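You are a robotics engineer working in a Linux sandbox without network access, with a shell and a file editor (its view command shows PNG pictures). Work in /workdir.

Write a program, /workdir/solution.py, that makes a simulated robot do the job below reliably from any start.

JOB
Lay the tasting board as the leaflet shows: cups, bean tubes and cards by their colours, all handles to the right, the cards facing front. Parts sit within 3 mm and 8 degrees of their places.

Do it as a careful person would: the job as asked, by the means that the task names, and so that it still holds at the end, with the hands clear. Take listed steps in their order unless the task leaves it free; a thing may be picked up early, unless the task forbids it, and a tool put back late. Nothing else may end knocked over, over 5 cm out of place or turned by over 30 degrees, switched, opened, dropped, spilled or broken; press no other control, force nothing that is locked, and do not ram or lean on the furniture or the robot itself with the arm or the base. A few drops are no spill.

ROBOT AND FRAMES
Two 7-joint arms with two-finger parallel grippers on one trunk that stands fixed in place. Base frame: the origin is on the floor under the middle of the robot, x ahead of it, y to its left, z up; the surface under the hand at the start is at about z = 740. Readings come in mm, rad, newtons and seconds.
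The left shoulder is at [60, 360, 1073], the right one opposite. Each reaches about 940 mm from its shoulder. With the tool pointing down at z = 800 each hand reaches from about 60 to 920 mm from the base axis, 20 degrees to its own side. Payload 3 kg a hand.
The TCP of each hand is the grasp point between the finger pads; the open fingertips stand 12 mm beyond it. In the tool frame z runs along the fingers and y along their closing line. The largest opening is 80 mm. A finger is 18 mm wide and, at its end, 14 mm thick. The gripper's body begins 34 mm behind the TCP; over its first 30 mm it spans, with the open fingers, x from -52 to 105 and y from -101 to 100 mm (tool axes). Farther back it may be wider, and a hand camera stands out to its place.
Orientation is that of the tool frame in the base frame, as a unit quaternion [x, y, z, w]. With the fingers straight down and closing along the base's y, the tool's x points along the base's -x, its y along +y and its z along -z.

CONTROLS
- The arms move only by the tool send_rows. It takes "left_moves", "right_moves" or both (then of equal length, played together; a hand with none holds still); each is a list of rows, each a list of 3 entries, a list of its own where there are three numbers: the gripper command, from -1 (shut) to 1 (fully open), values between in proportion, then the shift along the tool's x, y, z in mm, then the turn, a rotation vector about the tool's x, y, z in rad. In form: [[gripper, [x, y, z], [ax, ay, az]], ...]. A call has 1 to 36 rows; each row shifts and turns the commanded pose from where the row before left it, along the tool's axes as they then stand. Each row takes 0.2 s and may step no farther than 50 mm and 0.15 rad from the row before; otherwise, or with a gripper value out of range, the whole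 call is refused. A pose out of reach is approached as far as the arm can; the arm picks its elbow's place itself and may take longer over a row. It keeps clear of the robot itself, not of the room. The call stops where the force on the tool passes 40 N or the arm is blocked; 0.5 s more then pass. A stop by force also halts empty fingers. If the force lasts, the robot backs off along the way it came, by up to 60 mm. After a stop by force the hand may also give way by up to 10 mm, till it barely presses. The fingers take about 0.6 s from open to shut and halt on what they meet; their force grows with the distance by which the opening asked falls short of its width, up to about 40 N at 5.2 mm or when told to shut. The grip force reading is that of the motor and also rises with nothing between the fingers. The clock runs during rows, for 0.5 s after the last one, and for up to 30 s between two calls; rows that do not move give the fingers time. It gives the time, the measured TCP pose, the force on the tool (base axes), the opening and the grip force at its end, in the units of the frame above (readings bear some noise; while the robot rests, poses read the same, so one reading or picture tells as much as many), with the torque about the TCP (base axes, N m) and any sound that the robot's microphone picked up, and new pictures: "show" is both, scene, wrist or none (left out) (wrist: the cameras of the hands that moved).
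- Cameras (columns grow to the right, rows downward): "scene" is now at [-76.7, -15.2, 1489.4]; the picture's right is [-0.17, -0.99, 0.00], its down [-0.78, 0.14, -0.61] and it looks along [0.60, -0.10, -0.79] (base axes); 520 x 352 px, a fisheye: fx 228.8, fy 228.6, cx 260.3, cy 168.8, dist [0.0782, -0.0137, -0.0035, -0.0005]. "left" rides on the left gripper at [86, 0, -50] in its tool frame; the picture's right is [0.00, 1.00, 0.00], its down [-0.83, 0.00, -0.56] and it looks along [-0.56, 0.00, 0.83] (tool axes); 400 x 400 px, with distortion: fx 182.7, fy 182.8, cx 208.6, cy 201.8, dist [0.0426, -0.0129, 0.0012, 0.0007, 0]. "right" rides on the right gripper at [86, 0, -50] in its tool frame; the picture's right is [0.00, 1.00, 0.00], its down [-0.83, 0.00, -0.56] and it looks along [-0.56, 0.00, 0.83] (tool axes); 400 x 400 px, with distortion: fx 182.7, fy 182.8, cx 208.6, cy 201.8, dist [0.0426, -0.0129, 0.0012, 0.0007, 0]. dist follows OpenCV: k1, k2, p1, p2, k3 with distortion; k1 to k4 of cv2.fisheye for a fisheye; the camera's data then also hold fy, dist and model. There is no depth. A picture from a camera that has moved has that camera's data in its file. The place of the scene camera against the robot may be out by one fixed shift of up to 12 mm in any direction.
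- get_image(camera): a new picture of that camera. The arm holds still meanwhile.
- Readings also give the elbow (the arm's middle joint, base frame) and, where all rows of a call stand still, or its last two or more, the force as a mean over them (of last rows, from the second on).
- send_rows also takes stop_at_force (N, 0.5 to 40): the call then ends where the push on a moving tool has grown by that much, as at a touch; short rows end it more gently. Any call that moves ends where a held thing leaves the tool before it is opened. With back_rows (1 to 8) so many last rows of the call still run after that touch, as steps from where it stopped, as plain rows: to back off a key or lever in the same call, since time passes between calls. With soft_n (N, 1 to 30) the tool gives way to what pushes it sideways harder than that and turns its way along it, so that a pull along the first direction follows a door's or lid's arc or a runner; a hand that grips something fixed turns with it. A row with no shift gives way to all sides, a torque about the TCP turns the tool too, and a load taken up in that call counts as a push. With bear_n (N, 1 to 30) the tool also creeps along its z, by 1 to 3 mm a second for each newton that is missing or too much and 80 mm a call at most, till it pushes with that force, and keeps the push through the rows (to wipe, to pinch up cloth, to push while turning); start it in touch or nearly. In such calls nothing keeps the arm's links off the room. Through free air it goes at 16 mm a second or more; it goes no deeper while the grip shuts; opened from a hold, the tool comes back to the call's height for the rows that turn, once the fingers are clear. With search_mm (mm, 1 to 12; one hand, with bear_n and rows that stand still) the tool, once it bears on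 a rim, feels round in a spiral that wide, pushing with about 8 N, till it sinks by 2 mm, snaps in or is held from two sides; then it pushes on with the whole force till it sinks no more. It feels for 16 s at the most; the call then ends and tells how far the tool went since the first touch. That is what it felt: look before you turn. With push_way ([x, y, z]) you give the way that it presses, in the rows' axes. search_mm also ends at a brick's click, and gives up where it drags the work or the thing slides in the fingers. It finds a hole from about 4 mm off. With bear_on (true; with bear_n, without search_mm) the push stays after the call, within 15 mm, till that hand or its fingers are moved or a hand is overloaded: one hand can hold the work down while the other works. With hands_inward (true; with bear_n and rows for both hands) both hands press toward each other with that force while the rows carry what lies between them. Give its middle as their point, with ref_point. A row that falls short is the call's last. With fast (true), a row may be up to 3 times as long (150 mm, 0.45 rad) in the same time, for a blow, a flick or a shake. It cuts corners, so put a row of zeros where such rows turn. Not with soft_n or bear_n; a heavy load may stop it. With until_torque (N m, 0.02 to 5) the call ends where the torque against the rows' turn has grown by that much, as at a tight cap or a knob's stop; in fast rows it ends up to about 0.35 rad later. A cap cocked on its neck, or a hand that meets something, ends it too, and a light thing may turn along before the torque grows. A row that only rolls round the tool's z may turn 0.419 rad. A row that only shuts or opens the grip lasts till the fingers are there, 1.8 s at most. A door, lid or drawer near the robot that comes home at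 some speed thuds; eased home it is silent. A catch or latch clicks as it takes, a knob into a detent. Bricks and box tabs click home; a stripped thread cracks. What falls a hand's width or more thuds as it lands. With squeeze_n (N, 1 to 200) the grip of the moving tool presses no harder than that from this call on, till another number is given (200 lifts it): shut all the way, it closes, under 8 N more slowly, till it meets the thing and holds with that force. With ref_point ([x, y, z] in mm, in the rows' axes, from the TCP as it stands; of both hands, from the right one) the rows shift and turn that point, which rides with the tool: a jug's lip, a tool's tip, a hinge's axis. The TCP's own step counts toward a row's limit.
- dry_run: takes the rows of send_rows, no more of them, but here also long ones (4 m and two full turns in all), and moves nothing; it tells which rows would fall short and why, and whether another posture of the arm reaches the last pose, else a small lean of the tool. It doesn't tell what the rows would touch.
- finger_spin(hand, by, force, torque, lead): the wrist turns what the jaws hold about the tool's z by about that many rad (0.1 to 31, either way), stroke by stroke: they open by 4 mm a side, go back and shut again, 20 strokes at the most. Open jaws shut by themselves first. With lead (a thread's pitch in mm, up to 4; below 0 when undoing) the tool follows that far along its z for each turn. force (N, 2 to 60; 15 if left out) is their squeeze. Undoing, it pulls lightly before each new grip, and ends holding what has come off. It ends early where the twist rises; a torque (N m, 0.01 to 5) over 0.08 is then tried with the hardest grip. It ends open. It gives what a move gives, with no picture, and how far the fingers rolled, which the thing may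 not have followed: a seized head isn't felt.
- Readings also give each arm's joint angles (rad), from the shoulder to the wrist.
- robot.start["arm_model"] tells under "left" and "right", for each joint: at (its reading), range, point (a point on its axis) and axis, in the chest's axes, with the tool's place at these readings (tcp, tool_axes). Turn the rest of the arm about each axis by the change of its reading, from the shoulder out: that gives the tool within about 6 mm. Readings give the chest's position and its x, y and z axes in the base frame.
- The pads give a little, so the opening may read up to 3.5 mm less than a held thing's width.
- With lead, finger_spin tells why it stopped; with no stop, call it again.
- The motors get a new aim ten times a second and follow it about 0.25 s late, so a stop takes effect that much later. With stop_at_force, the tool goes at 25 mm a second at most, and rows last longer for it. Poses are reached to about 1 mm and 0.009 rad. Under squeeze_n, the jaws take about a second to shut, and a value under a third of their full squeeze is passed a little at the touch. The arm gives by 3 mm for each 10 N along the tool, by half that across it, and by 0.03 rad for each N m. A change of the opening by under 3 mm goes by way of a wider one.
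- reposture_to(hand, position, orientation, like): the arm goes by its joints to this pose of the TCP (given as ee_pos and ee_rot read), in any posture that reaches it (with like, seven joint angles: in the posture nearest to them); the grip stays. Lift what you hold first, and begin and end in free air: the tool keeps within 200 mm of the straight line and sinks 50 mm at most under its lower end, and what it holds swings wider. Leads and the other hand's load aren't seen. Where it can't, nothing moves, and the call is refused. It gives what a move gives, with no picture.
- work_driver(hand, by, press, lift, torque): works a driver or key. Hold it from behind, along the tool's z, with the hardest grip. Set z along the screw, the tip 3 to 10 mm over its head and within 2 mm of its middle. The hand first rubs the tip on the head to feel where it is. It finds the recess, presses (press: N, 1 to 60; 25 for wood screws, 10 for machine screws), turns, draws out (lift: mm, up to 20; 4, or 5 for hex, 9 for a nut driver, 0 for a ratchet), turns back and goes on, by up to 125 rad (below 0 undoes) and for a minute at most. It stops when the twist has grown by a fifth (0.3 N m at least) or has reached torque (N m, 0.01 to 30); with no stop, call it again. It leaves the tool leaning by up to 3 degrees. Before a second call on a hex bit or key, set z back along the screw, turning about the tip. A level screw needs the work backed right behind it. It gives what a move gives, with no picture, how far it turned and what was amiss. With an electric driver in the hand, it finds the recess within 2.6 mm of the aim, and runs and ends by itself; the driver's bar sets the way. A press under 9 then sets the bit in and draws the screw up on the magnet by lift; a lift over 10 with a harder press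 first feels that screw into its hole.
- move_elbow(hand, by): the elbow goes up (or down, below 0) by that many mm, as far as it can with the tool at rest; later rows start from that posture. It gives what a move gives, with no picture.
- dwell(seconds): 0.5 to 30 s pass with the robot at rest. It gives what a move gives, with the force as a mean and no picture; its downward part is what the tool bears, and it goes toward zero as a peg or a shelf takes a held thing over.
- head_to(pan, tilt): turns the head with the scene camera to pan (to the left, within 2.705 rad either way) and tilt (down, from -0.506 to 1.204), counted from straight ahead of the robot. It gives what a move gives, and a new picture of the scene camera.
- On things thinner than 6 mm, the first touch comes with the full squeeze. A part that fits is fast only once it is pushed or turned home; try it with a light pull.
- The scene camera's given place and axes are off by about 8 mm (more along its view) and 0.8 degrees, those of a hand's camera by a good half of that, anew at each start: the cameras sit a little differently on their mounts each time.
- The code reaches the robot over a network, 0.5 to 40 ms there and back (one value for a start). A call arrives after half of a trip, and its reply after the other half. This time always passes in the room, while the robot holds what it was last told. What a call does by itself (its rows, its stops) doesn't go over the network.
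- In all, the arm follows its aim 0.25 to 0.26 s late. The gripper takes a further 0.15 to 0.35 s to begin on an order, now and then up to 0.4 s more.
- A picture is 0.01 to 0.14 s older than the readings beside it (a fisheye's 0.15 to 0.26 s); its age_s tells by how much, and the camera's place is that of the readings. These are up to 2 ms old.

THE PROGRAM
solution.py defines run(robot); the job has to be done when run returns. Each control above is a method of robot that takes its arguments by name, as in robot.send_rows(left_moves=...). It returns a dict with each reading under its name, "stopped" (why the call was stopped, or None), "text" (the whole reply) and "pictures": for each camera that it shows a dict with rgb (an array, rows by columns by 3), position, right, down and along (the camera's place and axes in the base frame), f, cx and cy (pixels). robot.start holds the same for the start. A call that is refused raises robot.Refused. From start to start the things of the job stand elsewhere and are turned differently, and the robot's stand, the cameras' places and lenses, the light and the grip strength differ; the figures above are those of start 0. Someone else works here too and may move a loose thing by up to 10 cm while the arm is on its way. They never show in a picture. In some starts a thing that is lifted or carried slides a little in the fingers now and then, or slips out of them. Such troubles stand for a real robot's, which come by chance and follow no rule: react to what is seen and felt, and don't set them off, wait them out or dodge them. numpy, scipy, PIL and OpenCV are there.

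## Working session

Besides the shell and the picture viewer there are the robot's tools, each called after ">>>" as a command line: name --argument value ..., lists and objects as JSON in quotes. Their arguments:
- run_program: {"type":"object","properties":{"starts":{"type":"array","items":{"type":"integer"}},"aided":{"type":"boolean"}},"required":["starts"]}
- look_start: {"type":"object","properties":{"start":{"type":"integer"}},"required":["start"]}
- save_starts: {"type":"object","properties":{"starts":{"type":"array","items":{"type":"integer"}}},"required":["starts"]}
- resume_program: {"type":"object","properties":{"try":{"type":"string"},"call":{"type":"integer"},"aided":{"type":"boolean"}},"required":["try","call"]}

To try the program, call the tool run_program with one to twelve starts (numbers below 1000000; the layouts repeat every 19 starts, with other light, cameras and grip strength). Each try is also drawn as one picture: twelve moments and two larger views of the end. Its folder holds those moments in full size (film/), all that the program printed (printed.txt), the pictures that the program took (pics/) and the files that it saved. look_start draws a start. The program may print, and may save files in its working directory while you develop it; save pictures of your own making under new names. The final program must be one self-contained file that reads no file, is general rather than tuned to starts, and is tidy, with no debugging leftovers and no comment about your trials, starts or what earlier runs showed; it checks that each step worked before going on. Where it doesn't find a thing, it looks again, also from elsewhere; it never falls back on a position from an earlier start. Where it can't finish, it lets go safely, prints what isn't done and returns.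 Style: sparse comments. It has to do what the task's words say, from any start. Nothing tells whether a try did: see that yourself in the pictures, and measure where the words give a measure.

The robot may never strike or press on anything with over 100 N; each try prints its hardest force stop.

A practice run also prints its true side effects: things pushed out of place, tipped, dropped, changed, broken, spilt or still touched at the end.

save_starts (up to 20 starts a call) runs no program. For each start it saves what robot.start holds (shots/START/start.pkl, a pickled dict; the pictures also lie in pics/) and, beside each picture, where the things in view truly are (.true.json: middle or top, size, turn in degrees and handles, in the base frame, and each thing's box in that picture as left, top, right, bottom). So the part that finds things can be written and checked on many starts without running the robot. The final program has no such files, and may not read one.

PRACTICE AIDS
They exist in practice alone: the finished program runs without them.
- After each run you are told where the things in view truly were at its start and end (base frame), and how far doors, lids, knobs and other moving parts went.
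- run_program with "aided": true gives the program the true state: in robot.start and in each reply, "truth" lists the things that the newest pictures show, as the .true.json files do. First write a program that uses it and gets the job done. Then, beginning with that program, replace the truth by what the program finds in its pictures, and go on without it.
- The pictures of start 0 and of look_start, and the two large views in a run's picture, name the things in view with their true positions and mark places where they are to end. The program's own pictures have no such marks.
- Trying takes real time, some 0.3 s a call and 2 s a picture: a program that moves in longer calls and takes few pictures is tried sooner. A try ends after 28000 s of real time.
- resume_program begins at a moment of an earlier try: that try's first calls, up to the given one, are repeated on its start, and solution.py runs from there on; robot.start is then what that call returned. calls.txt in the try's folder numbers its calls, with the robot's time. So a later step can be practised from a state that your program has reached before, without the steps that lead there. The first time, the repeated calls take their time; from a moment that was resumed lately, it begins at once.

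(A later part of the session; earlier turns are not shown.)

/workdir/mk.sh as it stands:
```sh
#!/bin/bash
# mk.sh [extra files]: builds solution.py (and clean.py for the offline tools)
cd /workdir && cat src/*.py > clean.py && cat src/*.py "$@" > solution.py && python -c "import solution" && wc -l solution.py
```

```bash
cd /workdir && cat src/g_plan*
```

```text
# ---------------------------------------------------------------- grasps and routes

SLIDE = 24.0    # how far a load may sink in the fingers without touching anything

# To be turned face up, a spoon is stood on its tip and its top is drawn back and down; both in its final frame.
ON_TIP = shift(-56) @ turn(y=-93) @ shift(46.4, 0, -6)
SWIVEL = np.array([(74 * np.sin(a) + 27 * a, 0, 74 * np.cos(a) - 74) for a in np.radians(spaced(0, 42, 3.5))])

PRESS_POINTS = {"spoon": ((2, 0, 2.7), (28, 0, 2.7)), "card": ((0, 0, 31), (0, 0, 15), (0, 0, 47))}


@dataclass
class Grasp:
    tool: np.ndarray        # in the part's frame
    contact: np.ndarray     # the point of the part between the pads
    beyond: float           # how far the fingertips reach past it
    width: float
    cost: float


def grasps(kind):
    found = []

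    def add(contact, yaw, pitch, beyond, width, cost, side=np.eye(4)):
        tool = side @ tool_pose(contact, yaw, pitch) @ shift(z=beyond - 12)
        contact = apply(side, np.array([contact]))[0]
        fingers = clearance(tool, CUP_HANDLE, width + 6)[1] if kind == "cup" else np.inf
        room = min(clearance(tool, SURFACE[kind], width)[0] - 2, fingers)
        if room > 1:
            found.append(Grasp(tool, contact, beyond, width, cost + max(5 / room - 1, 0)))

    if kind == "card":
        for yaw, side in itertools.product((90, 270), (-1, 1)):
            for pitch in (0, 15, 30, 35, 40, 45, 50, 55, 60)[side > 0:]:
                add((0, 0, 56), yaw, side * pitch, 9, 60.0, 0.0)
            for z in (25, 33):
                add((0, 0, z), yaw, side * 90, 1, 60.0, 1.0)
        for yaw, pitch in itertools.product((0, 180), (-30, -15, 0, 15, 30)):
            add((0, 0, 52), yaw, pitch, 9, 2.0, 3.0)
    elif kind == "spoon":
        for yaw, side in itertools.product((0, 180), (np.eye(4), TURNED_OVER)):
            for x in (-8, 4, 16, 26, 32, 37):
                add((x, 0, 2.2), yaw, 0, 3.3, 7.0, (x / 50) ** 2 + yaw / 600, side)
            add((-32.5, 0, 4.5), yaw, 0, 2.5 if side[2, 2] > 0 else 5.6, 18.0, 2.5, side)
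            add((30, 0, 2.2), yaw, 0, 0.8, 7.0, 7.0, side)
        add((21, 0, 6.3), 180, 25, 3.3, 7.0, 1.0, TURNED_OVER)
    else:
        below = {"tube": (22, 13, 40, 62), "glass": (16, 10, 30), "dish": (13, 8), "cup": (11, 6, 22, 32)}[kind]
        for (rank, under), pitch, side, beyond, yaw in itertools.product(
                enumerate(below), (0, 15, 30, 40, 50, 60, 75, 88), (-1, 1), (9, 4), range(0, 360, 15)):
            if pitch or side > 0:
                z = HEIGHT[kind] - under
                add((0, 0, z), yaw, side * pitch, beyond, 2 * radius(kind, z), 0.3 * rank + 0.8 * (beyond < 9))
    return found


def awkwardness(tools):
    """A cost for fingers that do not point down or do not close on the level."""
    tilt, slope = 180 - lean(tools), np.degrees(np.arcsin(np.abs(tools[..., 2, 1]).clip(0, 1)))
    return np.where((tilt > 63) | (slope > 17), np.inf, (tilt / 45) ** 2 + (slope / 12) ** 2)


def spun(kind, poses):
    return (poses[:, None] @ turn(z=np.arange(0, 360, 15 if kind in SPINS_FREELY else 360))).reshape(-1, 4, 4)


@dataclass
class Plan:
    arm: Arm
    grasp: Grasp
    goal: np.ndarray        # the part's pose when it is let go
    rest: np.ndarray        # and when it has settled
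    take_opening: float
    put_opening: float
    cost: float


class Planner:
    def __init__(self, scene, arms):
        self.scene, self.arms = scene, arms
        self.grasps = {kind: grasps(kind) for kind in ORDER}
        self.shunned = {arm: [] for arm in arms}    # tool poses that did not work
        self.blocked = []                           # and those where the fingers met something

    def headroom(self, points):
        scene = self.scene
        ground = np.where(scene.over_board(points, 1.5), BOARD_THICK, MAT_THICK * ~scene.bare[cells(points)])
        return points[:, 2] - scene.table - ground

    def crowding(self, part, pose, grasp, others):
        """A cost for the lack of room round a hand that comes straight down, and the gap for each finger."""
        tool = pose @ grasp.tool
        body, fingers = np.min([clearance(shift(z=up) @ tool, others, grasp.width) for up in (0, 25)], 0)
        skin = apply(tool, HAND_SKIN)
        body = min(body, self.headroom(skin).min(), ((skin[:, 1:2] - self.scene.ends) * (1, -1)).min() - 25)
        tips = apply(tool, finger_skin(grasp.width + 8))
        low = tips[:, 2] - lowest(part.kind, pose)
        low = np.where(self.scene.over_board(tips, 1.5) | self.scene.over_board(pose[:3, 3], 40), self.headroom(tips), low).min()
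        is_flat = part.kind == "spoon" or grasp.contact[2] < 40 and part.kind == "card"
        if body < 2 or fingers < 3.5 or low < (-1.5 if is_flat else 0.8):
            return np.inf, 0
        return max(14 / body - 1, 0) + max(10 / fingers - 1, 0) + (0 if is_flat else max(3 / low - 1, 0)), np.clip(fingers - 2.5, 2.5, 8)

    def effort(self, arm, tools):
        cost = awkwardness(tools) + np.maximum(arm.strain(tools), arm.strain(shift(z=70) @ tools))
        for bad in self.shunned[arm]:
            cost += 6 * ((gap(tools, bad) < 9) & ((tools[..., :3, :3] * bad[:3, :3]).sum((-1, -2)) > 2.85))
        for bad in self.blocked:
            cost += 6 * ((gap(tools @ shift(z=8), bad @ shift(z=8)) < 12) & (np.abs(tools[..., :3, 1] @ bad[:3, 1]) > 0.9))
        return cost + np.maximum(-arm.side * tools[..., 1, 3], 0) / 300

    def direct(self, part, goals, tolls):
        """The cheapest way for one arm to carry the part to one of the goals, each with its toll, or None."""
        options = [g for g in self.grasps[part.kind] if np.isfinite(awkwardness(part.pose @ g.tool))]
        if not options or not len(goals):
            return None
        tools = np.array([g.tool for g in options])
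        take, put = part.pose @ tools, goals[:, None] @ tools
        costs = np.array([self.effort(arm, take) + self.effort(arm, put) + np.abs(arm.twist(take) - arm.twist(put)) / 400
                          + np.abs(heading(take @ DOWN)) / 900 for arm in self.arms])
        costs += np.array([g.cost for g in options]) + (tolls + gap(goals, part.pose) / 300)[:, None]
        others = self.scene.obstacles(without=part)
        rooms, best = {}, None

        def room(pose, grasp):
            key = (pose @ grasp.tool).round(2).tobytes()
            if key not in rooms:
                rooms[key] = self.crowding(part, pose, grasp, others[norm(others - pose[:3, 3]) < 330])
            return rooms[key]

        for a, j, i in zip(*np.unravel_index(np.argsort(costs, None)[:np.isfinite(costs).sum()], costs.shape)):
            grasp, bound = options[i], np.inf if best is None else best.cost
            if costs[a, j, i] > bound - 0.1:
                break
            first, wide = room(part.pose, grasp)
            if costs[a, j, i] + first < bound:
                second, narrow = room(goals[j], grasp)
                if costs[a, j, i] + first + second < bound:
                    best = Plan(self.arms[a], grasp, goals[j], goals[j], min(grasp.width + 2 * wide, FULL_OPENING),
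                                grasp.width + 2 * min(narrow, 4), costs[a, j, i] + first + second)
        return best

    def free_spots(self, part):
        """Upright poses on the bare table, at spots well apart and near the part."""
        scene = self.scene
        room = CELL * ndimage.distance_transform_edt(scene.bare & ~scene.over_board(FLOOR_PLAN))
        spots = FLOOR_PLAN[(room > 44) & (scene.inside > 52) & scene.open] + (0, 0, scene.table)
        spots = spots[cKDTree(scene.obstacles(without=part)[:, :2]).query(spots[:, :2])[0] > 55]
        chosen = []
        while len(spots) and len(chosen) < 10:
            chosen.append(spots[(norm(spots - part.centre()) + norm(spots - scene.board[:3, 3])).argmin()])
            spots = spots[norm(spots - chosen[-1]) > 70]
        return (shift(*np.reshape(chosen, (-1, 3)).T)[:, None] @ turn(z=np.arange(0, 360, 30))).reshape(-1, 4, 4)

    def halts(self, part, seat):
        """Poses where the part can wait for a better grasp, upright and then lying, and how it is let go to get there."""
        kind, others, release = part.kind, self.scene.obstacles(without=part), np.eye(4)
        if kind == "card":
            upright = (seat @ turn(z=180))[None]
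            sides = [self.scene.board @ turn(z=90 * k) @ shift(along, BOARD_HALF[1 - k % 2] - 8)
                     for k in range(4) for along in spaced(-1, 1, 0.25 + 0.25 * (k % 2)) * (BOARD_HALF[k % 2] - 40)]
            face_up = part.pose[2, 1] < 0
            lying = np.array(sides) @ (FALLEN[kind][0] if face_up else turn(z=180) @ FALLEN[kind][1])
            lying = lying[cKDTree(others).query(apply(lying, SURFACE[kind]))[0].min(1) > 8]
        else:
            upright = self.free_spots(part)
            lying = upright @ shift(*-part.centre()[:2], -part.points()[:, 2].min()) @ part.pose
        if is_face_down(kind, part.pose):
            release = ON_TIP
            ends = upright @ shift(*SWIVEL[-1]) @ ON_TIP @ self.grasps[kind][-1].tool
            upright = upright[[min(*clearance(T, others, 20), self.headroom(apply(T, HAND_SKIN)).min()) > 8 for T in ends]]
        return [(upright, release)] + [(lying, np.eye(4))] * bool(lean(part.pose) > 45)

    def onward(self, kind, halts, goals):
        """For each halt, the least effort of going on from there to a goal."""
        tools = np.array([g.tool for g in self.grasps[kind]])
        least = np.full(len(halts), np.inf)
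        for arm in self.arms:
            put = self.effort(arm, goals[:, None] @ tools).min(0)
            usable = np.isfinite(put)
            least = np.minimum(least, (self.effort(arm, halts[:, None] @ tools[usable]) + put[usable]).min(1, initial=np.inf))
        return least

    def plan(self, part, seat, with_halts):
        """The next carry that takes the part to its seat or to a halt on the way, or None."""
        goals, tolls = spun(part.kind, seat[None]), 0.0
        if part.kind == "spoon":
            roll, drop = grid((0, -2, 3, 6), (0, 2, 4)).T
            goals, tolls = shift(z=2.5 + 0.3 * np.abs(roll) + drop) @ seat @ turn(x=roll), drop / 1.6
        best = self.direct(part, goals, tolls)
        if best is not None:
            best.rest = seat if part.kind == "spoon" else best.goal
        if not with_halts or best is not None and best.cost < 9:
            return best
        start = part.pose
        for halts, release in self.halts(part, seat):
            ahead = self.onward(part.kind, halts, goals)
            for _ in range(8):
                first = self.direct(part, halts @ release, ahead)
                if first is None:
                    break
                part.pose = first.rest = first.goal @ inv(release)
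                second = self.direct(part, goals, tolls)
                part.pose = start
                if second is not None:
                    return first if best is None or first.cost + second.cost < best.cost else best
                ahead[(gap(halts, first.rest) < 50) & ((halts[:, :3, :3] * first.rest[:3, :3]).sum((1, 2)) > 2.4)] = np.inf
            if best is not None:
                break
            goals, tolls = np.r_[goals, halts @ release], 0.0
        return best

    def aside(self, part):
        """A carry that takes the part out of the way as it stands or lies, or None."""
        if part.kind == "card" and lean(part.pose) < 45:
            return None
        halts, _ = self.halts(part, part.pose)[-1]
        return self.direct(part, halts[gap(halts, part.pose) > 120], 0.0)

    def handy(self, part, pose):
        """The grasps that an arm could make in that pose if the other parts were not there."""
        options = self.grasps[part.kind]
        efforts = np.min([self.effort(arm, pose @ np.array([g.tool for g in options])) for arm in self.arms], 0)
        return [grasp for grasp, effort in zip(options, efforts)
                if effort < 6 and np.isfinite(self.crowding(part, pose, grasp, self.scene.fixtures)[0])]

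    def blockers(self, part):
        """The fewest parts that have to make way for a grasp of this one."""
        near = [other for other in self.scene.known(part) if gap(other.pose, part.pose) < 220]
        groups = [[other for other in near if np.isinf(self.crowding(part, part.pose, grasp, other.points())[0])]
                  for grasp in self.handy(part, part.pose)]
        return min(groups, key=lambda group: sum({"card": 99, "tube": 2}.get(other.kind, 1) for other in group), default=[])

    def press(self, part, goal):
        """The arm and tool pose with which shut fingertips can draw a flat part to the goal, or None."""
        others, options = self.scene.obstacles(without=part), []
        for (rank, point), yaw, arm in itertools.product(enumerate(PRESS_POINTS[part.kind]), (90, 270, 0, 180), self.arms):
            top = apply(part.pose, np.array([point]))[0] + (0, 0, 13.3)
            tool = tool_pose(top, np.degrees(np.arctan2(part.pose[1, 0], part.pose[0, 0])) + yaw)
            way = np.array([blend(part.pose, goal, share) @ inv(part.pose) @ tool for share in (0, 0.5, 1)])
            if min(min(clearance(T, others, 0)) for T in way) > 2 and self.headroom(apply(way, finger_skin(4)).reshape(-1, 3)).min() > -1:
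                options.append((self.effort(arm, way).max() + rank + (yaw % 180 == 0), arm, tool))
        cost, *best = min(options, key=lambda option: option[0], default=[np.inf])
        return best if np.isfinite(cost) else None

    def open_ground(self, part):
        """The nearest pose to which a flat part can be drawn and where it can be gripped, or None."""
        if part.kind not in PRESS_POINTS or np.ptp(part.points()[:, 2]) > 30:
            return None
        others = self.scene.obstacles(without=part)
        tree = cKDTree(others)
        for way in np.concatenate([ring(distance, 0, 16) for distance in (20, 40, 65, 100)]):
            path = apply(shift(*np.outer(spaced(0, 1, 0.1), way).T), part.points())
            snags = (self.headroom(path.reshape(-1, 3)).reshape(path.shape[:2]) < -2).sum(1) + (tree.query(path)[0] < 4).sum(1)
            goal = shift(*way) @ part.pose
            if (snags.max() <= snags[0] and self.scene.inside[cells(path[-1])].min() > 12 and self.press(part, goal)
                    and any(self.crowding(part, goal, grasp, others)[0] < 1 for grasp in self.handy(part, goal))):
                return goal
        return None

    def route(self, arm, goal):
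        """Rows that take the hand over everything to the goal, or to a safe height above it.

        A load is kept low and away from the table's edge, in case it slips.
        """
        scene, loaded = self.scene, arm.load is not None
        low = loaded and len(scene.known()) == len(scene.parts)
        heights = np.full(FLOOR_PLAN.shape[:2], scene.table + (BOARD_THICK if low else 100), np.float32)
        points = scene.obstacles(without=arm.load)
        np.maximum.at(heights, cells(points), points[:, 2])
        heights = cv2.dilate(heights, disc(3 if loaded else 5)) + (SLIDE if loaded else 12)
        body = np.r_[HAND_SKIN, finger_skin(arm.width() if loaded else FULL_OPENING)]
        if loaded:
            body = np.r_[body, apply(arm.held, SURFACE[arm.load.kind])]

        start, end = arm.unwound(arm.aim, goal)
        s = np.linspace(0, 1, int(max(norm((end - start)[:2]) / 10, norm((end - start)[3:]) / 5, 12)))
        line = start + np.outer(s, end - start)
        body = apply(wound(line), body)
        bends = np.sin(np.pi * np.outer(s, (1, 2, 3)))

        def bent(x):
            aside = bends @ x.reshape(-1, 3, 2)
            lift = (heights[cells(body[..., :2] + aside[:, :, None])] - body[..., 2]).max(-1).clip(0)
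            z = line[:, 2] + ndimage.maximum_filter1d(lift, 3, mode="nearest")
            z = np.minimum(np.maximum.accumulate(z, 1), np.maximum.accumulate(z[:, ::-1], 1)[:, ::-1])
            return np.dstack([line[:, :2] + aside, z, np.broadcast_to(line[:, 3:], z.shape + (3,))])

        def value(x, _):
            paths = bent(x)
            toll = 1 + np.minimum(arm.strain(wound(paths)), 30) + (paths[..., 2] - line[:, 2]) / (12 if loaded else 80)
            if loaded:
                toll += np.maximum(1 - scene.inside[cells(paths)] / 110, 0) * 8
            return -(toll[:, 1:] * (norm(np.diff(paths[..., :2], axis=1)) + 2)).sum(1) / 300

        size = min(norm((end - start)[:2]) / 4 + 15, 70)
        path = bent(maximise(value, size * np.repeat((1, 0.6, 0.4), 2), range(5 if loaded else 2), 80))[0]
        step = 20 if loaded else 44
        rise = paced(np.array([start, path[0]]), step) if path[0, 2] > start[2] + 0.5 else []
        return rise + paced(path, step)
```

```bash
cd /workdir && cat src/h_job*; cat exp/hooks.py exp/drop.py
```

```text
# ---------------------------------------------------------------- the job

# Viewpoints for the left hand, mirrored for the right one: ahead of and beside the board's middle, height, yaw, pitch.
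CALIBRATION_VIEWS = ((-20, 0, 260, 0, -25), (-20, 0, 240, 60, -15), (-20, 0, 240, -120, -15), (-20, 0, 220, -30, 12),
                     (-20, 60, 200, 0, -25))
SURVEY_VIEWS = ((-140, 70), (-140, 220), (0, 280), (150, 250), (160, 390), (150, 530), (0, 540), (0, 410), (-140, 370),
                (-140, 510))
SEARCHES = ((50, 25), (-35, -25))   # offset and yaw of further surveys
BOARD_VIEWS = np.array([[-170, 70, 0], [-170, -80, 0], [-20, -80, 0], [-20, 70, 0], [150, 70, 0], [150, -80, 0]])
# The distance and angle within which a part counts as seated.
SEATED = {kind: (2.4, 6.0) for kind in ORDER} | {"card": (2.6, 7.7), "spoon": (1.9, 4.0)}
PROBES = [(0, 0), (0, 0), (0, 1), (0, -1), (1.2, 0), (-1.2, 0), (1.2, 1.5), (-1.2, -1.5), (1.2, -1.5), (-1.2, 1.5),
          (0, 2.5), (0, -2.5), (2.8, 0), (-2.8, 0)]


@dataclass
class Place:
    kind: str
    column: str
    tries: int = 0
    searches: int = 0

    def takes(self, part):
        return part.kind == self.kind and part.colour in (None, self.column)

    def has_hope(self):
        return self.tries < 18 and self.searches <= len(SEARCHES)

    def rank(self):
        """Within a step of the leaflet, a place that gives trouble waits for the others."""
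        return ORDER.index(self.kind), self.tries // 4


class Job:
    def __init__(self, robot):
        self.places = [Place(kind, column) for kind in ORDER for column in (["blue"] if kind == "dish" else COLUMNS)]
        self.arms = [Arm(robot, name) for name in SIDE]
        self.scene = Scene()
        self.planner = Planner(self.scene, self.arms)

    # ------------------------------------------------------------ moving and looking

    def make_room(self, arm):
        for other in self.arms:
            if other is not arm and gap(other.aim, other.home) > 30:
                self.travel(other, other.home)

    def travel(self, arm, goal):
        if goal is not arm.home:
            self.make_room(arm)
        arm.raise_elbow()
        arm.run(self.planner.route(arm, goal))

    def pictures(self, arm, viewpoints):
        views = []
        for viewpoint in viewpoints:
            viewpoint[1, 3] = np.clip(viewpoint[1, 3], *(self.scene.ends + (170, -170)))
            try:
                self.travel(arm, viewpoint)
            except Trouble as why:
                print(why)
            views.append(arm.look())
        return views

    def look_round(self, centre, height, spread):
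        arm = min(self.arms, key=lambda a: norm(a.shoulder[:2] - centre[:2]))
        targets = np.r_[ring(spread, 0, 4), [[0, 0, 0]]] + (centre[0] + 10, centre[1], self.scene.table)
        return self.pictures(arm, [arm.viewpoint(target, height, 0, -24) for target in targets])

    def look_over_table(self, offset=0.0, yaw=0.0):
        x, y = self.scene.board[:2, 3]
        return [view for arm in self.arms for view in self.pictures(arm, [
            arm.viewpoint((x + ahead + offset, y + (aside + offset) * arm.side, self.scene.table), 245, yaw * arm.side, -22)
            for ahead, aside in SURVEY_VIEWS])]

    def spot_board(self):
        for x, y in ((560, 30), (560, -250), (560, 300), (400, 0), (720, 0)):
            arm = self.arms[y < 0]
            views = self.pictures(arm, [arm.viewpoint((x, y, self.scene.table), 420, 0, -14)])
            board, contrast = guess_board(views, self.scene.table + BOARD_THICK)
            if contrast > 0.095:
                yield board

    def find_board(self):
        """Locates the board and, with it as the gauge, the hands' cameras; returns the pictures of it."""
        for rough in self.spot_board():
            views = [view for arm in self.arms for view in self.pictures(arm, [
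                arm.viewpoint(rough[:3, 3] + (ahead, aside * arm.side, 0), height, yaw * arm.side, pitch)
                for ahead, aside, height, yaw, pitch in CALIBRATION_VIEWS])]
            rough = guess_board(views, rough[2, 3])[0]
            for half_turn in (180, 0):
                for arm in self.arms:
                    arm.mount = np.eye(4)
                board, share = fit_board(views, rough @ turn(z=half_turn), self.arms)
                if share > 0.75:
                    self.scene.board = board
                    for view in views:
                        if view.arm.white is None:
                            view.arm.white = colour_cast([v for v in views if v.arm is view.arm], board)
                        view.mask_fingers()
                    return views
        raise Trouble("the board was not found")

    def inspect(self):
        """Measures the board and what is on it anew."""
        scene = self.scene
        for rough in itertools.chain([scene.board], self.spot_board()):
            targets = apply(rough, BOARD_VIEWS) + (20, 0, 0)
            views = [view for arm in self.arms for view in self.pictures(arm, [
                arm.viewpoint(target, 230, 0, -24) for target in targets if (target[1] > 0) == (arm.side > 0)])]
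            guess = guess_board(views, rough[2, 3])[0]
            board, share = best_of(fit_board(views, T) for T in (rough, guess, guess @ turn(z=180)))
            if share > 0.55 or share > 0.35 and gap(board, guess) < 8:
                scene.move_board(board)
                return self.take_stock(views, scene.over_board(FLOOR_PLAN, 60))
        raise Trouble("the board was lost from sight")

    def survey(self):
        scene = self.scene
        views = self.find_board()
        behind = shift(scene.board[0, 3] + 170, scene.board[1, 3], scene.table + 7) @ turn(z=-90)
        leaflet, value = find_leaflet(views, behind)
        if value < 0.3:
            views += self.look_round(behind[:3, 3], 420, 120)
            leaflet, value = find_leaflet(views, behind)
        if value < 0.3:
            raise Trouble("the leaflet, which stands in the hands' way, was not found")
        scene.fixtures = apply(leaflet, LEAFLET_SURFACE)
        views += self.look_over_table()
        scene.map_table(views, leaflet)
        self.take_stock(views, scene.open)

    def take_stock(self, views, region):
        """Measures the parts that are known in the region, and searches it for those that are missing.

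        A doubtful find counts only if the whole table shows nothing better.
        """
        scene = self.scene
        for part in scene.known():
            if region[cells(part.centre())] and len(best_views(views, part.centre(), 3)) == 3:
                pose, match = scene.measure(part, part.pose, views)
                needed = np.interp(deviation(part.kind, pose, part.pose)[0], (3, 3.1, 12), (FAINT_MATCH, FAIR_MATCH, CLEAR_MATCH))
                is_there = match > needed and not scene.is_phantom(part.kind, pose)
                part.last_seen, part.pose = part.points(), pose if is_there else None
        missing = [part for part in scene.parts if part.pose is None]
        for _, group in itertools.groupby(missing, str):
            group, doubtful = list(group), []
            for pose, match in scene.search(group[0], views, region, len(group))[:len(group) + 3]:
                if group and match < CLEAR_MATCH:
                    closer = self.look_round((pose @ middle(group[0].kind))[:3, 3], 190, 55)
                    pose, match = scene.measure(group[0], pose, closer)
                if group and match >= CLEAR_MATCH:
                    group.pop().pose = pose
                elif match > FAIR_MATCH and region is scene.open:
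                    doubtful.append((match, pose))
            for part, (_, pose) in zip(group, sorted(doubtful, key=lambda result: -result[0])):
                part.pose = pose

    def review(self, centre):
        self.take_stock(self.look_round(centre, 250, 85), norm(FLOOR_PLAN[..., :2] - centre[:2]) < 190)

    def sight(self, arm, part, needed, tolerance):
        """Checks in a new picture that the part is where it is thought to be, and trims its pose."""
        spread = (3, 3, 0, 0, 0, spin_spread(part.kind, part.pose, 2))
        seen, match = fit(part, part.pose, [arm.look()], spread, hidden=self.scene.hidden(part.kind, part.pose), prior=0.02)
        distance, angle = deviation(part.kind, seen, part.pose)
        if match < needed or match > FAIR_MATCH and (distance > tolerance or angle > 2.5 * tolerance):
            raise Trouble(f"the {part} may not be where it should be")
        part.pose = blend(part.pose, seen, np.clip((match - 0.5) / 1.1, 0, 0.8))

    # ------------------------------------------------------------ carrying one part

    def check_grip(self, arm, grasp):
        if not max(grasp.width - 9, 0.4 * grasp.width) < arm.width() < grasp.width + 5:
            arm.load.pose, arm.load = arm.pose() @ arm.held, None
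            raise EmptyHand(f"the {arm.name} hand holds nothing")

    def take(self, part, plan):
        arm, grasp, trust = plan.arm, plan.grasp, part.trust
        self.travel(arm, shift(z=70) @ part.pose @ grasp.tool)
        self.sight(arm, part, FAIR_MATCH / trust, 3 * trust)
        tool = part.pose @ grasp.tool
        arm.opening = plan.take_opening
        arm.move(shift(z=max(part.points()[:, 2].max() - tool[2, 3] + 24, 25)) @ tool, step=25)
        arm.settle(tool)
        if not arm.feel_down(tool[2, 3] - (1.8 if is_face_down(part.kind, part.pose) else 0.6)):
            arm.settle(tool, 1.0)
        if arm.pose()[2, 3] - tool[2, 3] > max(grasp.beyond - 2, 3):
            self.planner.blocked.append(tool)
            raise Trouble(f"something is in the way at the {part}")
        self.sight(arm, part, 0.7 * FAINT_MATCH / trust ** 2, 3.5 * trust)
        arm.set_fingers(0)
        held = inv(arm.pose()) @ part.pose
        arm.load, arm.held, arm.gravity = part, shift(y=-apply(held, grasp.contact[None])[0, 1]) @ held, -tool[2, :3]
        try:
            self.check_grip(arm, grasp)
        except EmptyHand:
            self.planner.shunned[arm].append(tool)
            self.scene.doubt(part)
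            raise
        self.scene.vacate(part.kind, part.pose)
        arm.move(shift(z=22) @ arm.aim, step=8)

    def follow_seat(self, view, goal):
        """The goal on the board as this picture shows it."""
        board, share = fit_board([view], self.scene.board, reaches=(6, 4, 2))
        seen = board @ inv(self.scene.board) @ goal
        if share < 0.2 or gap(seen, goal) > 3:
            raise SeatMissed(f"the board may not be where the {view.arm.name} hand expects it")
        return blend(goal, seen, 0.7) if share > 0.45 else goal

    def put(self, plan, goal):
        """Takes the load to the goal and lowers it there, trying again nearby while it catches on a rim."""
        arm, part, scene = plan.arm, plan.arm.load, self.scene
        on_board = scene.over_board(goal[:3, 3])
        depth = max(scene.hidden(part.kind, goal) + 3, 0)
        self.travel(arm, goal @ inv(arm.held))
        for count, probe in enumerate(PROBES):
            self.check_grip(arm, plan.grasp)
            if count % 4 < 2:
                view = arm.look()
                arm.held = fit_load(part, arm.held, view, unit(np.linspace(arm.gravity, -view.tool[2, :3], 3)))
                if on_board and not count:
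                    goal = self.follow_seat(view, goal)
            tool = shift(*turn(z=heading(goal))[:2, :2] @ probe) @ goal @ inv(arm.held)
            arm.move(shift(z=max(arm.aim[2, 3] - tool[2, 3], depth + 8)) @ tool, step=8)
            if not arm.feel_down(tool[2, 3] + depth + 3.5, force=8, step=5):
                arm.settle(tool, 0.4)
                arm.feel_down(tool[2, 3] - 3, force=5, step=2)
            self.check_grip(arm, plan.grasp)
            if arm.pose()[2, 3] - tool[2, 3] < max(depth - 8, 4 if depth > 5 else 9):
                if part.kind == "spoon":
                    arm.follow([shift(z=0.8) @ arm.aim])
                    arm.settle(tool, 0.3)
                return goal
            arm.move(shift(z=12) @ arm.aim, step=8)
        raise SeatMissed(f"the {part} does not go down")

    def let_go(self, arm, opening):
        arm.load = None
        arm.set_fingers(opening)
        arm.move(shift(z=25) @ arm.aim, step=8)
        arm.move(shift(z=45) @ arm.aim, step=25)
        arm.set_fingers(FULL_OPENING)

    def carry(self, part, plan):
        arm, origin = plan.arm, part.pose
        try:
            self.take(part, plan)
            goal = self.put(plan, plan.goal)
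            part.pose, part.trust = goal @ inv(plan.goal) @ plan.rest, 1.0
            if lean(inv(goal) @ part.pose) > 45:
                return self.topple(part, plan)
            self.let_go(arm, plan.put_opening)
            self.sight(arm, part, FAIR_MATCH, SEATED[part.kind][0])
        except Trouble:
            self.back_off(plan, origin)
            self.review(part.centre())
            part.trust = 1.6 * part.trust if part.pose is not None and gap(part.pose, origin) < 2.5 else 1.0
            raise

    def topple(self, part, plan):
        """Lets a spoon that stands on its tip swivel in a light grip until it falls face up."""
        arm = plan.arm
        try:
            arm.follow(list(part.pose @ shift(*SWIVEL.T) @ inv(part.pose) @ arm.aim), squeeze_n=8)
            self.let_go(arm, plan.put_opening)
        finally:
            arm.follow([arm.aim], squeeze_n=200)
        self.review(part.centre())

    def slide(self, part, goal):
        """Draws a flat part that cannot be gripped along under the shut fingertips."""
        arm, tool = self.planner.press(part, goal)
        self.travel(arm, shift(z=70) @ tool)
        arm.set_fingers(0)
        try:
            arm.move(shift(z=14) @ tool, step=20)
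            arm.settle(tool)
            arm.feel_down(tool[2, 3] - 4, step=2)
            if abs(arm.pose()[2, 3] - tool[2, 3]) < 5:
                end = goal @ inv(part.pose) @ arm.pose()
                end[2, 3] = arm.aim[2, 3]
                arm.follow(paced(arm.unwound(arm.aim, end), max(gap(goal, part.pose) / 15, 1)), bear_n=4)
                arm.settle(end, 0.4, bear_n=4)
                part.pose = goal
            else:
                self.planner.blocked.append(tool)
        finally:
            self.let_go(arm, 0)
        self.review(part.centre())

    def back_off(self, plan, origin):
        """Frees the hand after a failed step; a part that it still holds goes back where it came from."""
        arm, part = plan.arm, plan.arm.load
        try:
            if part is not None:
                self.check_grip(arm, plan.grasp)
                self.planner.shunned[arm].append(plan.goal @ plan.grasp.tool)
                self.put(plan, origin)
        except Trouble as why:
            print(why)
            if arm.load is not None:
                arm.feel_down(arm.pose()[2, 3] + self.scene.table - lowest(part.kind, arm.pose() @ arm.held) - 5)
        if arm.load is not None:
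            part.pose = arm.pose() @ arm.held
        if arm.opening < FULL_OPENING:
            self.let_go(arm, max(arm.opening, plan.put_opening))

    # ------------------------------------------------------------ laying the board

    def is_seated(self, part, column, limits=None):
        return all(np.less(deviation(part.kind, part.pose, self.scene.seat(part.kind, column)), limits or SEATED[part.kind]))

    def candidates(self, place):
        """The parts that may go to this place, nearest first; one that is already near it is the only one."""
        seat = self.scene.seat(place.kind, place.column)
        free = [part for part in self.scene.known() if place.takes(part) and not any(
            other is not place and other.takes(part) and self.is_seated(part, other.column, (15, 180)) for other in self.places)]
        free.sort(key=lambda part: gap(part.pose, seat))
        return free[:1] if free and gap(free[0].pose, seat) < 60 else free

    def feasible(self, part, propose):
        """The first proposed plan that the arm can follow, or None."""
        for _ in range(8):
            plan = propose(part)
            if plan is None:
                break
            take, put = part.pose @ plan.grasp.tool, plan.goal @ plan.grasp.tool
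            way = shift(z=70) @ take, take, shift(z=40) @ take, shift(z=40) @ put, put, shift(z=70) @ put
            self.make_room(plan.arm)
            if plan.arm.can_reach(*way):
                return plan
            self.planner.shunned[plan.arm].append(put if plan.arm.can_reach(*way[:3]) else take)
        return None

    def choose(self, parts, seat):
        """The first of the parts that can go straight to the seat, else the first that can get there at all."""
        for with_halts, part in itertools.product((False, True)[len(parts) == 1:], parts):
            plan = self.feasible(part, partial(self.planner.plan, seat=seat, with_halts=with_halts))
            if plan is not None and (with_halts or plan.cost < 9):
                return part, plan
        return parts[0], None

    def dig_out(self, part):
        """Sets aside the parts that keep the hand from this one, and then the part itself."""
        self.scene.holders.clear()
        for _ in range(5):
            other = (self.planner.blockers(part) + [part])[0]
            plan = self.feasible(other, self.planner.aside)
            if plan is None:
                raise Trouble(f"no way was found to move the {other}")
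            try:
                self.carry(other, plan)
            except Trouble as why:
                print(why)
            if part.pose is None or other is part and gap(part.pose, plan.goal) < 60:
                return

    def advance(self, place):
        """Takes one step towards filling the place."""
        scene, seat = self.scene, self.scene.seat(place.kind, place.column)
        parts = self.candidates(place)
        if not parts:
            place.searches += 1
            if place.searches <= len(SEARCHES):
                self.take_stock(self.look_over_table(*SEARCHES[place.searches - 1]), scene.open)
            return
        part = parts[0]
        is_in_groove = part.kind == "spoon" and self.is_seated(part, place.column, (7, 9)) and part.points()[:, 2].max() < seat[2, 3] + 7.5
        if is_in_groove and self.planner.press(part, seat):
            return self.slide(part, seat)
        part, plan = self.choose(parts, seat)
        if plan is not None:
            return self.carry(part, plan)
        place.tries += 3
        goal = self.planner.open_ground(part)
        return self.dig_out(part) if goal is None else self.slide(part, goal)

    def unfinished(self, limits=None):
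        return [place for place in self.places if not any(
            place.takes(part) and self.is_seated(part, place.column, limits) for part in self.scene.known())]

    def work(self):
        for arm in self.arms:
            self.travel(arm, arm.home)
        self.survey()
        for _ in range(3):
            for place in self.places:
                place.tries = place.searches = 0
            while place := min(filter(Place.has_hope, self.unfinished()), key=Place.rank, default=None):
                place.tries += 1
                try:
                    self.advance(place)
                except Trouble as why:
                    print(why)
                    if isinstance(why, SeatMissed):
                        self.inspect()
            self.inspect()
            if not self.unfinished():
                break

    def finish(self):
        for arm in self.arms:
            try:
                self.travel(arm, arm.home)
            except Trouble as why:
                print(why)
        left = [f"{place.kind} of the {place.column} column" for place in self.unfinished((3, 8))]
        print("Not done: " + ", ".join(left) if left else "The board is laid.")


def run(robot):
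    job = Job(robot)
    try:
        job.work()
    except (Trouble, robot.Refused) as why:
        print("Gave up:", why)
    job.finish()


# ======== development hooks
import pickle, time, sys, traceback
LOG = []; TXT = open('trace.txt', 'w'); T0 = time.time(); JOB = []; COUNT = []; LIMIT = 6000
def note(*a):
    TXT.write(' '.join(str(np.round(x, 1).tolist() if isinstance(x, (np.ndarray, float, np.floating)) else x) for x in a) + '\n'); TXT.flush()
def print(*a):
    note('!!', *a); COUNT.append(1)
    if len(COUNT) > 20 or time.time() - T0 > LIMIT: raise SystemError('dev guard')
    if len(COUNT) < 4 or str(a[0])[:3] in ('The', 'Not', 'Gav'): sys.stdout.write(' '.join(map(str, a))[:110] + '\n')
def _look(self):
    r = self.robot.get_image(camera=self.name); f = sys._getframe(1); tag = f.f_code.co_name
    if tag in ('sight', 'pictures'):
        f = f.f_back; tag = f.f_code.co_name
    LOG.append(dict(tag=tag, hand=self.name, pic=r['pictures'][self.name], truth=r.get('truth'), tool=self.pose(), width=self.width(), held=self.held, load=self.load and (self.load.kind, self.load.colour),
                    parts=[(p.kind, p.colour, p.pose) for p in JOB[0].scene.parts], board=JOB[0].scene.board, clock=self.reply['clock']))
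    return View(r['pictures'][self.name], self)
Arm.look = _look
def _wrap(owner, name, after=None, before=None):
    old = getattr(owner, name) if owner else globals()[name]
    def new(*a, **k):
        state = before(*a, **k) if before else None
        r = old(*a, **k)
        if after: after(r, state, *a, **k)
        return r
    setattr(owner, name, new) if owner else globals().__setitem__(name, new)
def _fit(r, _, part, pose, views, *a, **k):
    if sys._getframe(2).f_code.co_name == 'sight': note('   sight', len(LOG) - 1, str(part), 'm', int(r[1] * 100), 'd', np.array(deviation(part.kind, r[0], pose)))
    FITS.append(r[1])
FITS = []
_wrap(None, 'fit', _fit)
_wrap(Job, '__init__', lambda r, s, self, robot: JOB.append(self))
_wrap(Job, 'find_board', lambda r, s, self: (LOG.append(dict(tag='board', board=self.scene.board, mounts={a.name: a.mount for a in self.arms}, white={a.name: a.white for a in self.arms})), note('board', self.scene.board[:3, 3], heading(self.scene.board))))
_wrap(Scene, 'map_table', lambda r, s, self, v, l: LOG.append(dict(tag='map', maps=(self.fixtures, self.inside.astype(np.float16), self.bare, self.open), ends=self.ends)))
_wrap(Scene, 'search', lambda r, t, self, part, *a: note('  search', str(part), [(int(m * 100), *T[:3, 3].round().astype(int).tolist(), int(lean(T))) for T, m in r], int(time.time() - t), 's'), lambda *a: time.time())
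_wrap(Scene, 'measure', lambda r, s, self, part, pose, views: sys._getframe(2).f_code.co_name == 'take_stock' and note('  measure', len(LOG) - 1, str(part), int(r[1] * 100), r[0][:3, 3], 'd', np.array(deviation(part.kind, r[0], pose))))
_wrap(Job, 'dig_out', None, lambda self, part: note('== DIG', str(part), [str(o) for o in self.planner.blockers(part)]))
_wrap(Job, 'feasible', lambda p, t, self, part, propose: p and note('== plan', p.arm.robot.n, str(part), p.arm.name, 'contact', p.grasp.contact, 'tilt', 180 - lean(part.pose @ p.grasp.tool), 180 - lean(p.goal @ p.grasp.tool), 'cost', p.cost, 'seat' if min(gap(p.goal, self.scene.seat(part.kind, c)) for c in COLUMNS) < 8 else 'HALT', p.rest[:3, 3], lean(p.rest), 'shun', sum(map(len, self.planner.shunned.values())), 'took', time.time() - t, 'real', int(time.time() - T0)), lambda *a: time.time())
def _load(r, _, part, held, view, downs):
    note('   load', len(LOG) - 1, 'm', [int(m * 100) for m in FITS], 'd', (r - held)[:3, 3], norm(rotvec(inv(held) @ r)), 'w', view.width)
_wrap(None, 'fit_load', _load, lambda *a: FITS.clear())
_wrap(None, 'fit_board', lambda r, s, views, board, *a, **k: note('   board fit', len(views), int(r[1] * 100), (r[0] - board)[:2, 3]))
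_wrap(Arm, 'feel_down', lambda r, s, self, h, **k: note('   down', self.pose()[2, 3] - h, (self.pose() - sys._getframe(2).f_locals.get('tool', self.pose()))[:2, 3], 'stop' if r else ''))
def _elbow(r, clock, self):
    if self.reply['clock'] != clock: note('   elbow', self.name, np.array(self.reply[self.name + '_elbow']), (self.pose() - self.aim)[:3, 3])
_wrap(Arm, 'raise_elbow', _elbow, lambda self: self.reply['clock'])
def _ran(r, s, self, poses):
    if gap(self.pose(), self.aim) > 2.5: note('   off', self.name, (self.pose() - self.aim)[:3, 3], rotvec(self.pose() @ inv(self.aim)))
_wrap(Arm, 'run', _ran)
_wrap(Job, 'slide', None, lambda self, part, seat: note('== nudge', str(part), part.pose[:3, 3], (inv(seat) @ part.pose)[:3, 3], heading(inv(seat) @ part.pose)))
class Spy:
    def __init__(s, robot): s.r = robot; s.n = 0; s.so = None
    def __getattr__(s, name):
        f = getattr(s.r, name)
        if name in ('start', 'Refused'): return f
        def g(**k):
            r = f(**k); s.n += 1
            lines = r.get('text', '').split('\n'); so = [t for t in lines if t.startswith('stops so far')]
            if so and so != s.so:
                s.so = so; note('!!FORCE', s.n, name, sys._getframe(2).f_code.co_name, sys._getframe(3).f_code.co_name, so, r.get('stopped'), [(r[a + '_ee_pos'], r[a + '_force']) for a in SIDE])
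            return r
        return g
_run = run
def run(robot):
    LOG.append(dict(tag='start', truth=robot.start.get('truth')))
    try: _run(Spy(robot))
    except SystemError: sys.stdout.write('dev guard')
    except Exception: note(traceback.format_exc()); raise
    finally:
        note('real', int(time.time() - T0)); pickle.dump(LOG, open('log.pkl', 'wb'))

# drops the load now and then
RNG=[]; DROPS=[]; CHANCE=dict(card=.16,tube=.16,glass=.12,dish=.2,cup=.16,spoon=.3)
_travel=Job.travel
def travel(self,arm,goal):
    if not RNG: RNG.append(np.random.default_rng(int(abs(arm.pose()[:3,3].sum())*1000)))
    rng=RNG[0]
    if arm.load is None or len(DROPS)>=3 or str(arm.load) in DROPS[-1:] or rng.random()>CHANCE[arm.load.kind]: return _travel(self,arm,goal)
    self.make_room(arm); arm.raise_elbow(); rows=self.planner.route(arm,goal); k=int(rng.integers(0,len(rows)))
    rows=rows[:k+1]; arm.run(rows); DROPS.append(str(arm.load))
    note('!!DROP',str(arm.load),len(LOG),(arm.pose()@arm.held)[:3,3])
    arm.opening=min(arm.width()+8,80); arm.follow([arm.aim]*5); arm.set_fingers(0); raise Trouble('dropped')
Job.travel=travel
_wrap(Job,'review',lambda r,s,self,c: note('REVIEWED',[(t['name'],t['centre'],t['yaw'],t['tilt']) for t in LOG[-1]['truth'] or [] if norm(np.array(t['centre'])-c)<130 and t['tilt']>8]))
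_wrap(Job,'topple',lambda r,s,self,part,plan: note('TOPPLED',[(t['centre'],t['yaw'],t['tilt']) for t in LOG[-1]['truth'] if 'spoon' in t['name']]))
```

```bash
cd /workdir && export OMP_NUM_THREADS=1 && ./mk.sh && cp -r src old/src_033 && cat t_p.py && cat ev.py && (nohup nice -n 19 sh -c 'for k in tube glass cup dish; do python t_p.py 032_start38 $k 16 > tp_$k.txt 2>&1; done' >/dev/null 2>&1 &)
```

```text
1819 solution.py
# offline planner test: t_p.py run kind n  -> random fallen poses, follows the chain of plans
from dev import *
run,kind,n=sys.argv[1],sys.argv[2],int(sys.argv[3]); rng=np.random.default_rng(int(sys.argv[4]) if len(sys.argv)>4 else 0)
L,arms,sc=hload(run); l=[l for l in L if l['tag']=='take'][0]; sc.board=l['board']
for p,(k,c,T) in zip(sc.parts,l['parts']): p.pose=T
for k in ORDER[:ORDER.index(kind)]:
    for p,c in zip([p for p in sc.parts if p.kind==k],['blue'] if k=='dish' else COLUMNS): sc.vacate(k,p.pose); p.pose=sc.seat(k,c)
pl=Planner(sc,list(arms.values())); group=[p for p in sc.parts if p.kind==kind]; origins=[p.pose for p in group]; H=list(sc.holders)
for it in range(n):
    j=rng.integers(len(group)); sc.holders=list(H); cols=['blue'] if kind=='dish' else list(COLUMNS)
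    for i,(p,c) in enumerate(zip(group,cols)):
        p.pose=sc.seat(kind,c) if i<j else origins[i]
        if i<=j: sc.vacate(kind,origins[i])
    part=group[j]; seat=sc.seat(kind,cols[j]); others=cKDTree(sc.obstacles(without=part))
    while True:
        xy=origins[j][:2,3]+(seat-origins[j])[:2,3]*rng.random()+rng.normal(0,35,2); c=np.r_[xy,0]
        T=shift(*xy)@turn(z=rng.random()*360)@FALLEN[kind][rng.integers(len(FALLEN[kind]))]
        pts=apply(T,SURFACE[kind]); g=pts[:,2]-sc.table-pl.headroom(pts); T=shift(z=sc.table+g.max())@T
        if g.min()==g.max() and sc.inside[cells(c)]>25 and others.query(apply(T,SURFACE[kind]))[0].min()>3: break
    part.pose=T; out=[]; t=time.time()
    for step in range(6):
        p=pl.plan(part,seat,True)
        if p is None:
            g=pl.open_ground(part)
            if g is not None: out.append(f'slide{gap(g,part.pose):.0f}'); part.pose=g; continue
            sc.holders=[]; b=pl.blockers(part); out.append('dig'+str([str(o) for o in b])); keep=[o.pose for o in b]; ok=True
            for o in b+[part]:
                a=pl.aside(o)
                if a is None: ok=False; break
                o.pose=a.rest
            for o,T_ in zip(b,keep): o.pose=T_
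            if not ok: out.append('NONE'); break
            continue
        done=gap(p.rest,seat)<1 and lean(p.rest)<10
        out.append(f"{p.arm.name[0]}{p.cost:.0f}:{180-lean(part.pose@p.grasp.tool):.0f}>{180-lean(p.goal@p.grasp.tool):.0f}"+('' if done else f" lean{lean(p.rest):.0f}@{p.rest[:2,3].round().astype(int).tolist()}"))
        part.pose=p.rest
        if done: break
    print(j,T[:3,3].round().astype(int).tolist(),*out,f'{time.time()-t:.0f}s',flush=True)
# final deviations from the truth in the last pictures
from dev import *
for run in sys.argv[1:]:
    run=run.replace('runs/','').strip('/'); L=pickle.load(open(f'runs/{run}/log.pkl','rb')); P=[l for l in L if 'pic' in l][-6:]; parts=[]
    for l in P[::-1]:
        for n in truth_parts(l['truth']):
            if not any(o.kind==n.kind and gap(o.pose,n.pose)<8 for o in parts): parts.append(n)
    tb=[t for l in P for t in l['truth'] if t['name']=='tasting board'][-1]; sc=Scene(); sc.board=shift(*tb['centre'])@shift(z=12)@turn(z=heading(P[-1]['board'])); w=[]
    for p in sorted(parts,key=lambda p:ORDER.index(p.kind)):
        d=min((deviation(p.kind,p.pose,sc.seat(p.kind,c)) for c in COLUMNS if p.colour in(None,c)))
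        w.append(f"{p.kind[:2]}{d[0]:.1f}"+(f"/{d[1]:.0f}" if d[1]>2 else '')+(f"t{p.tilt}" if p.tilt>1 else ''))
    print(run,len(parts),*w)
```

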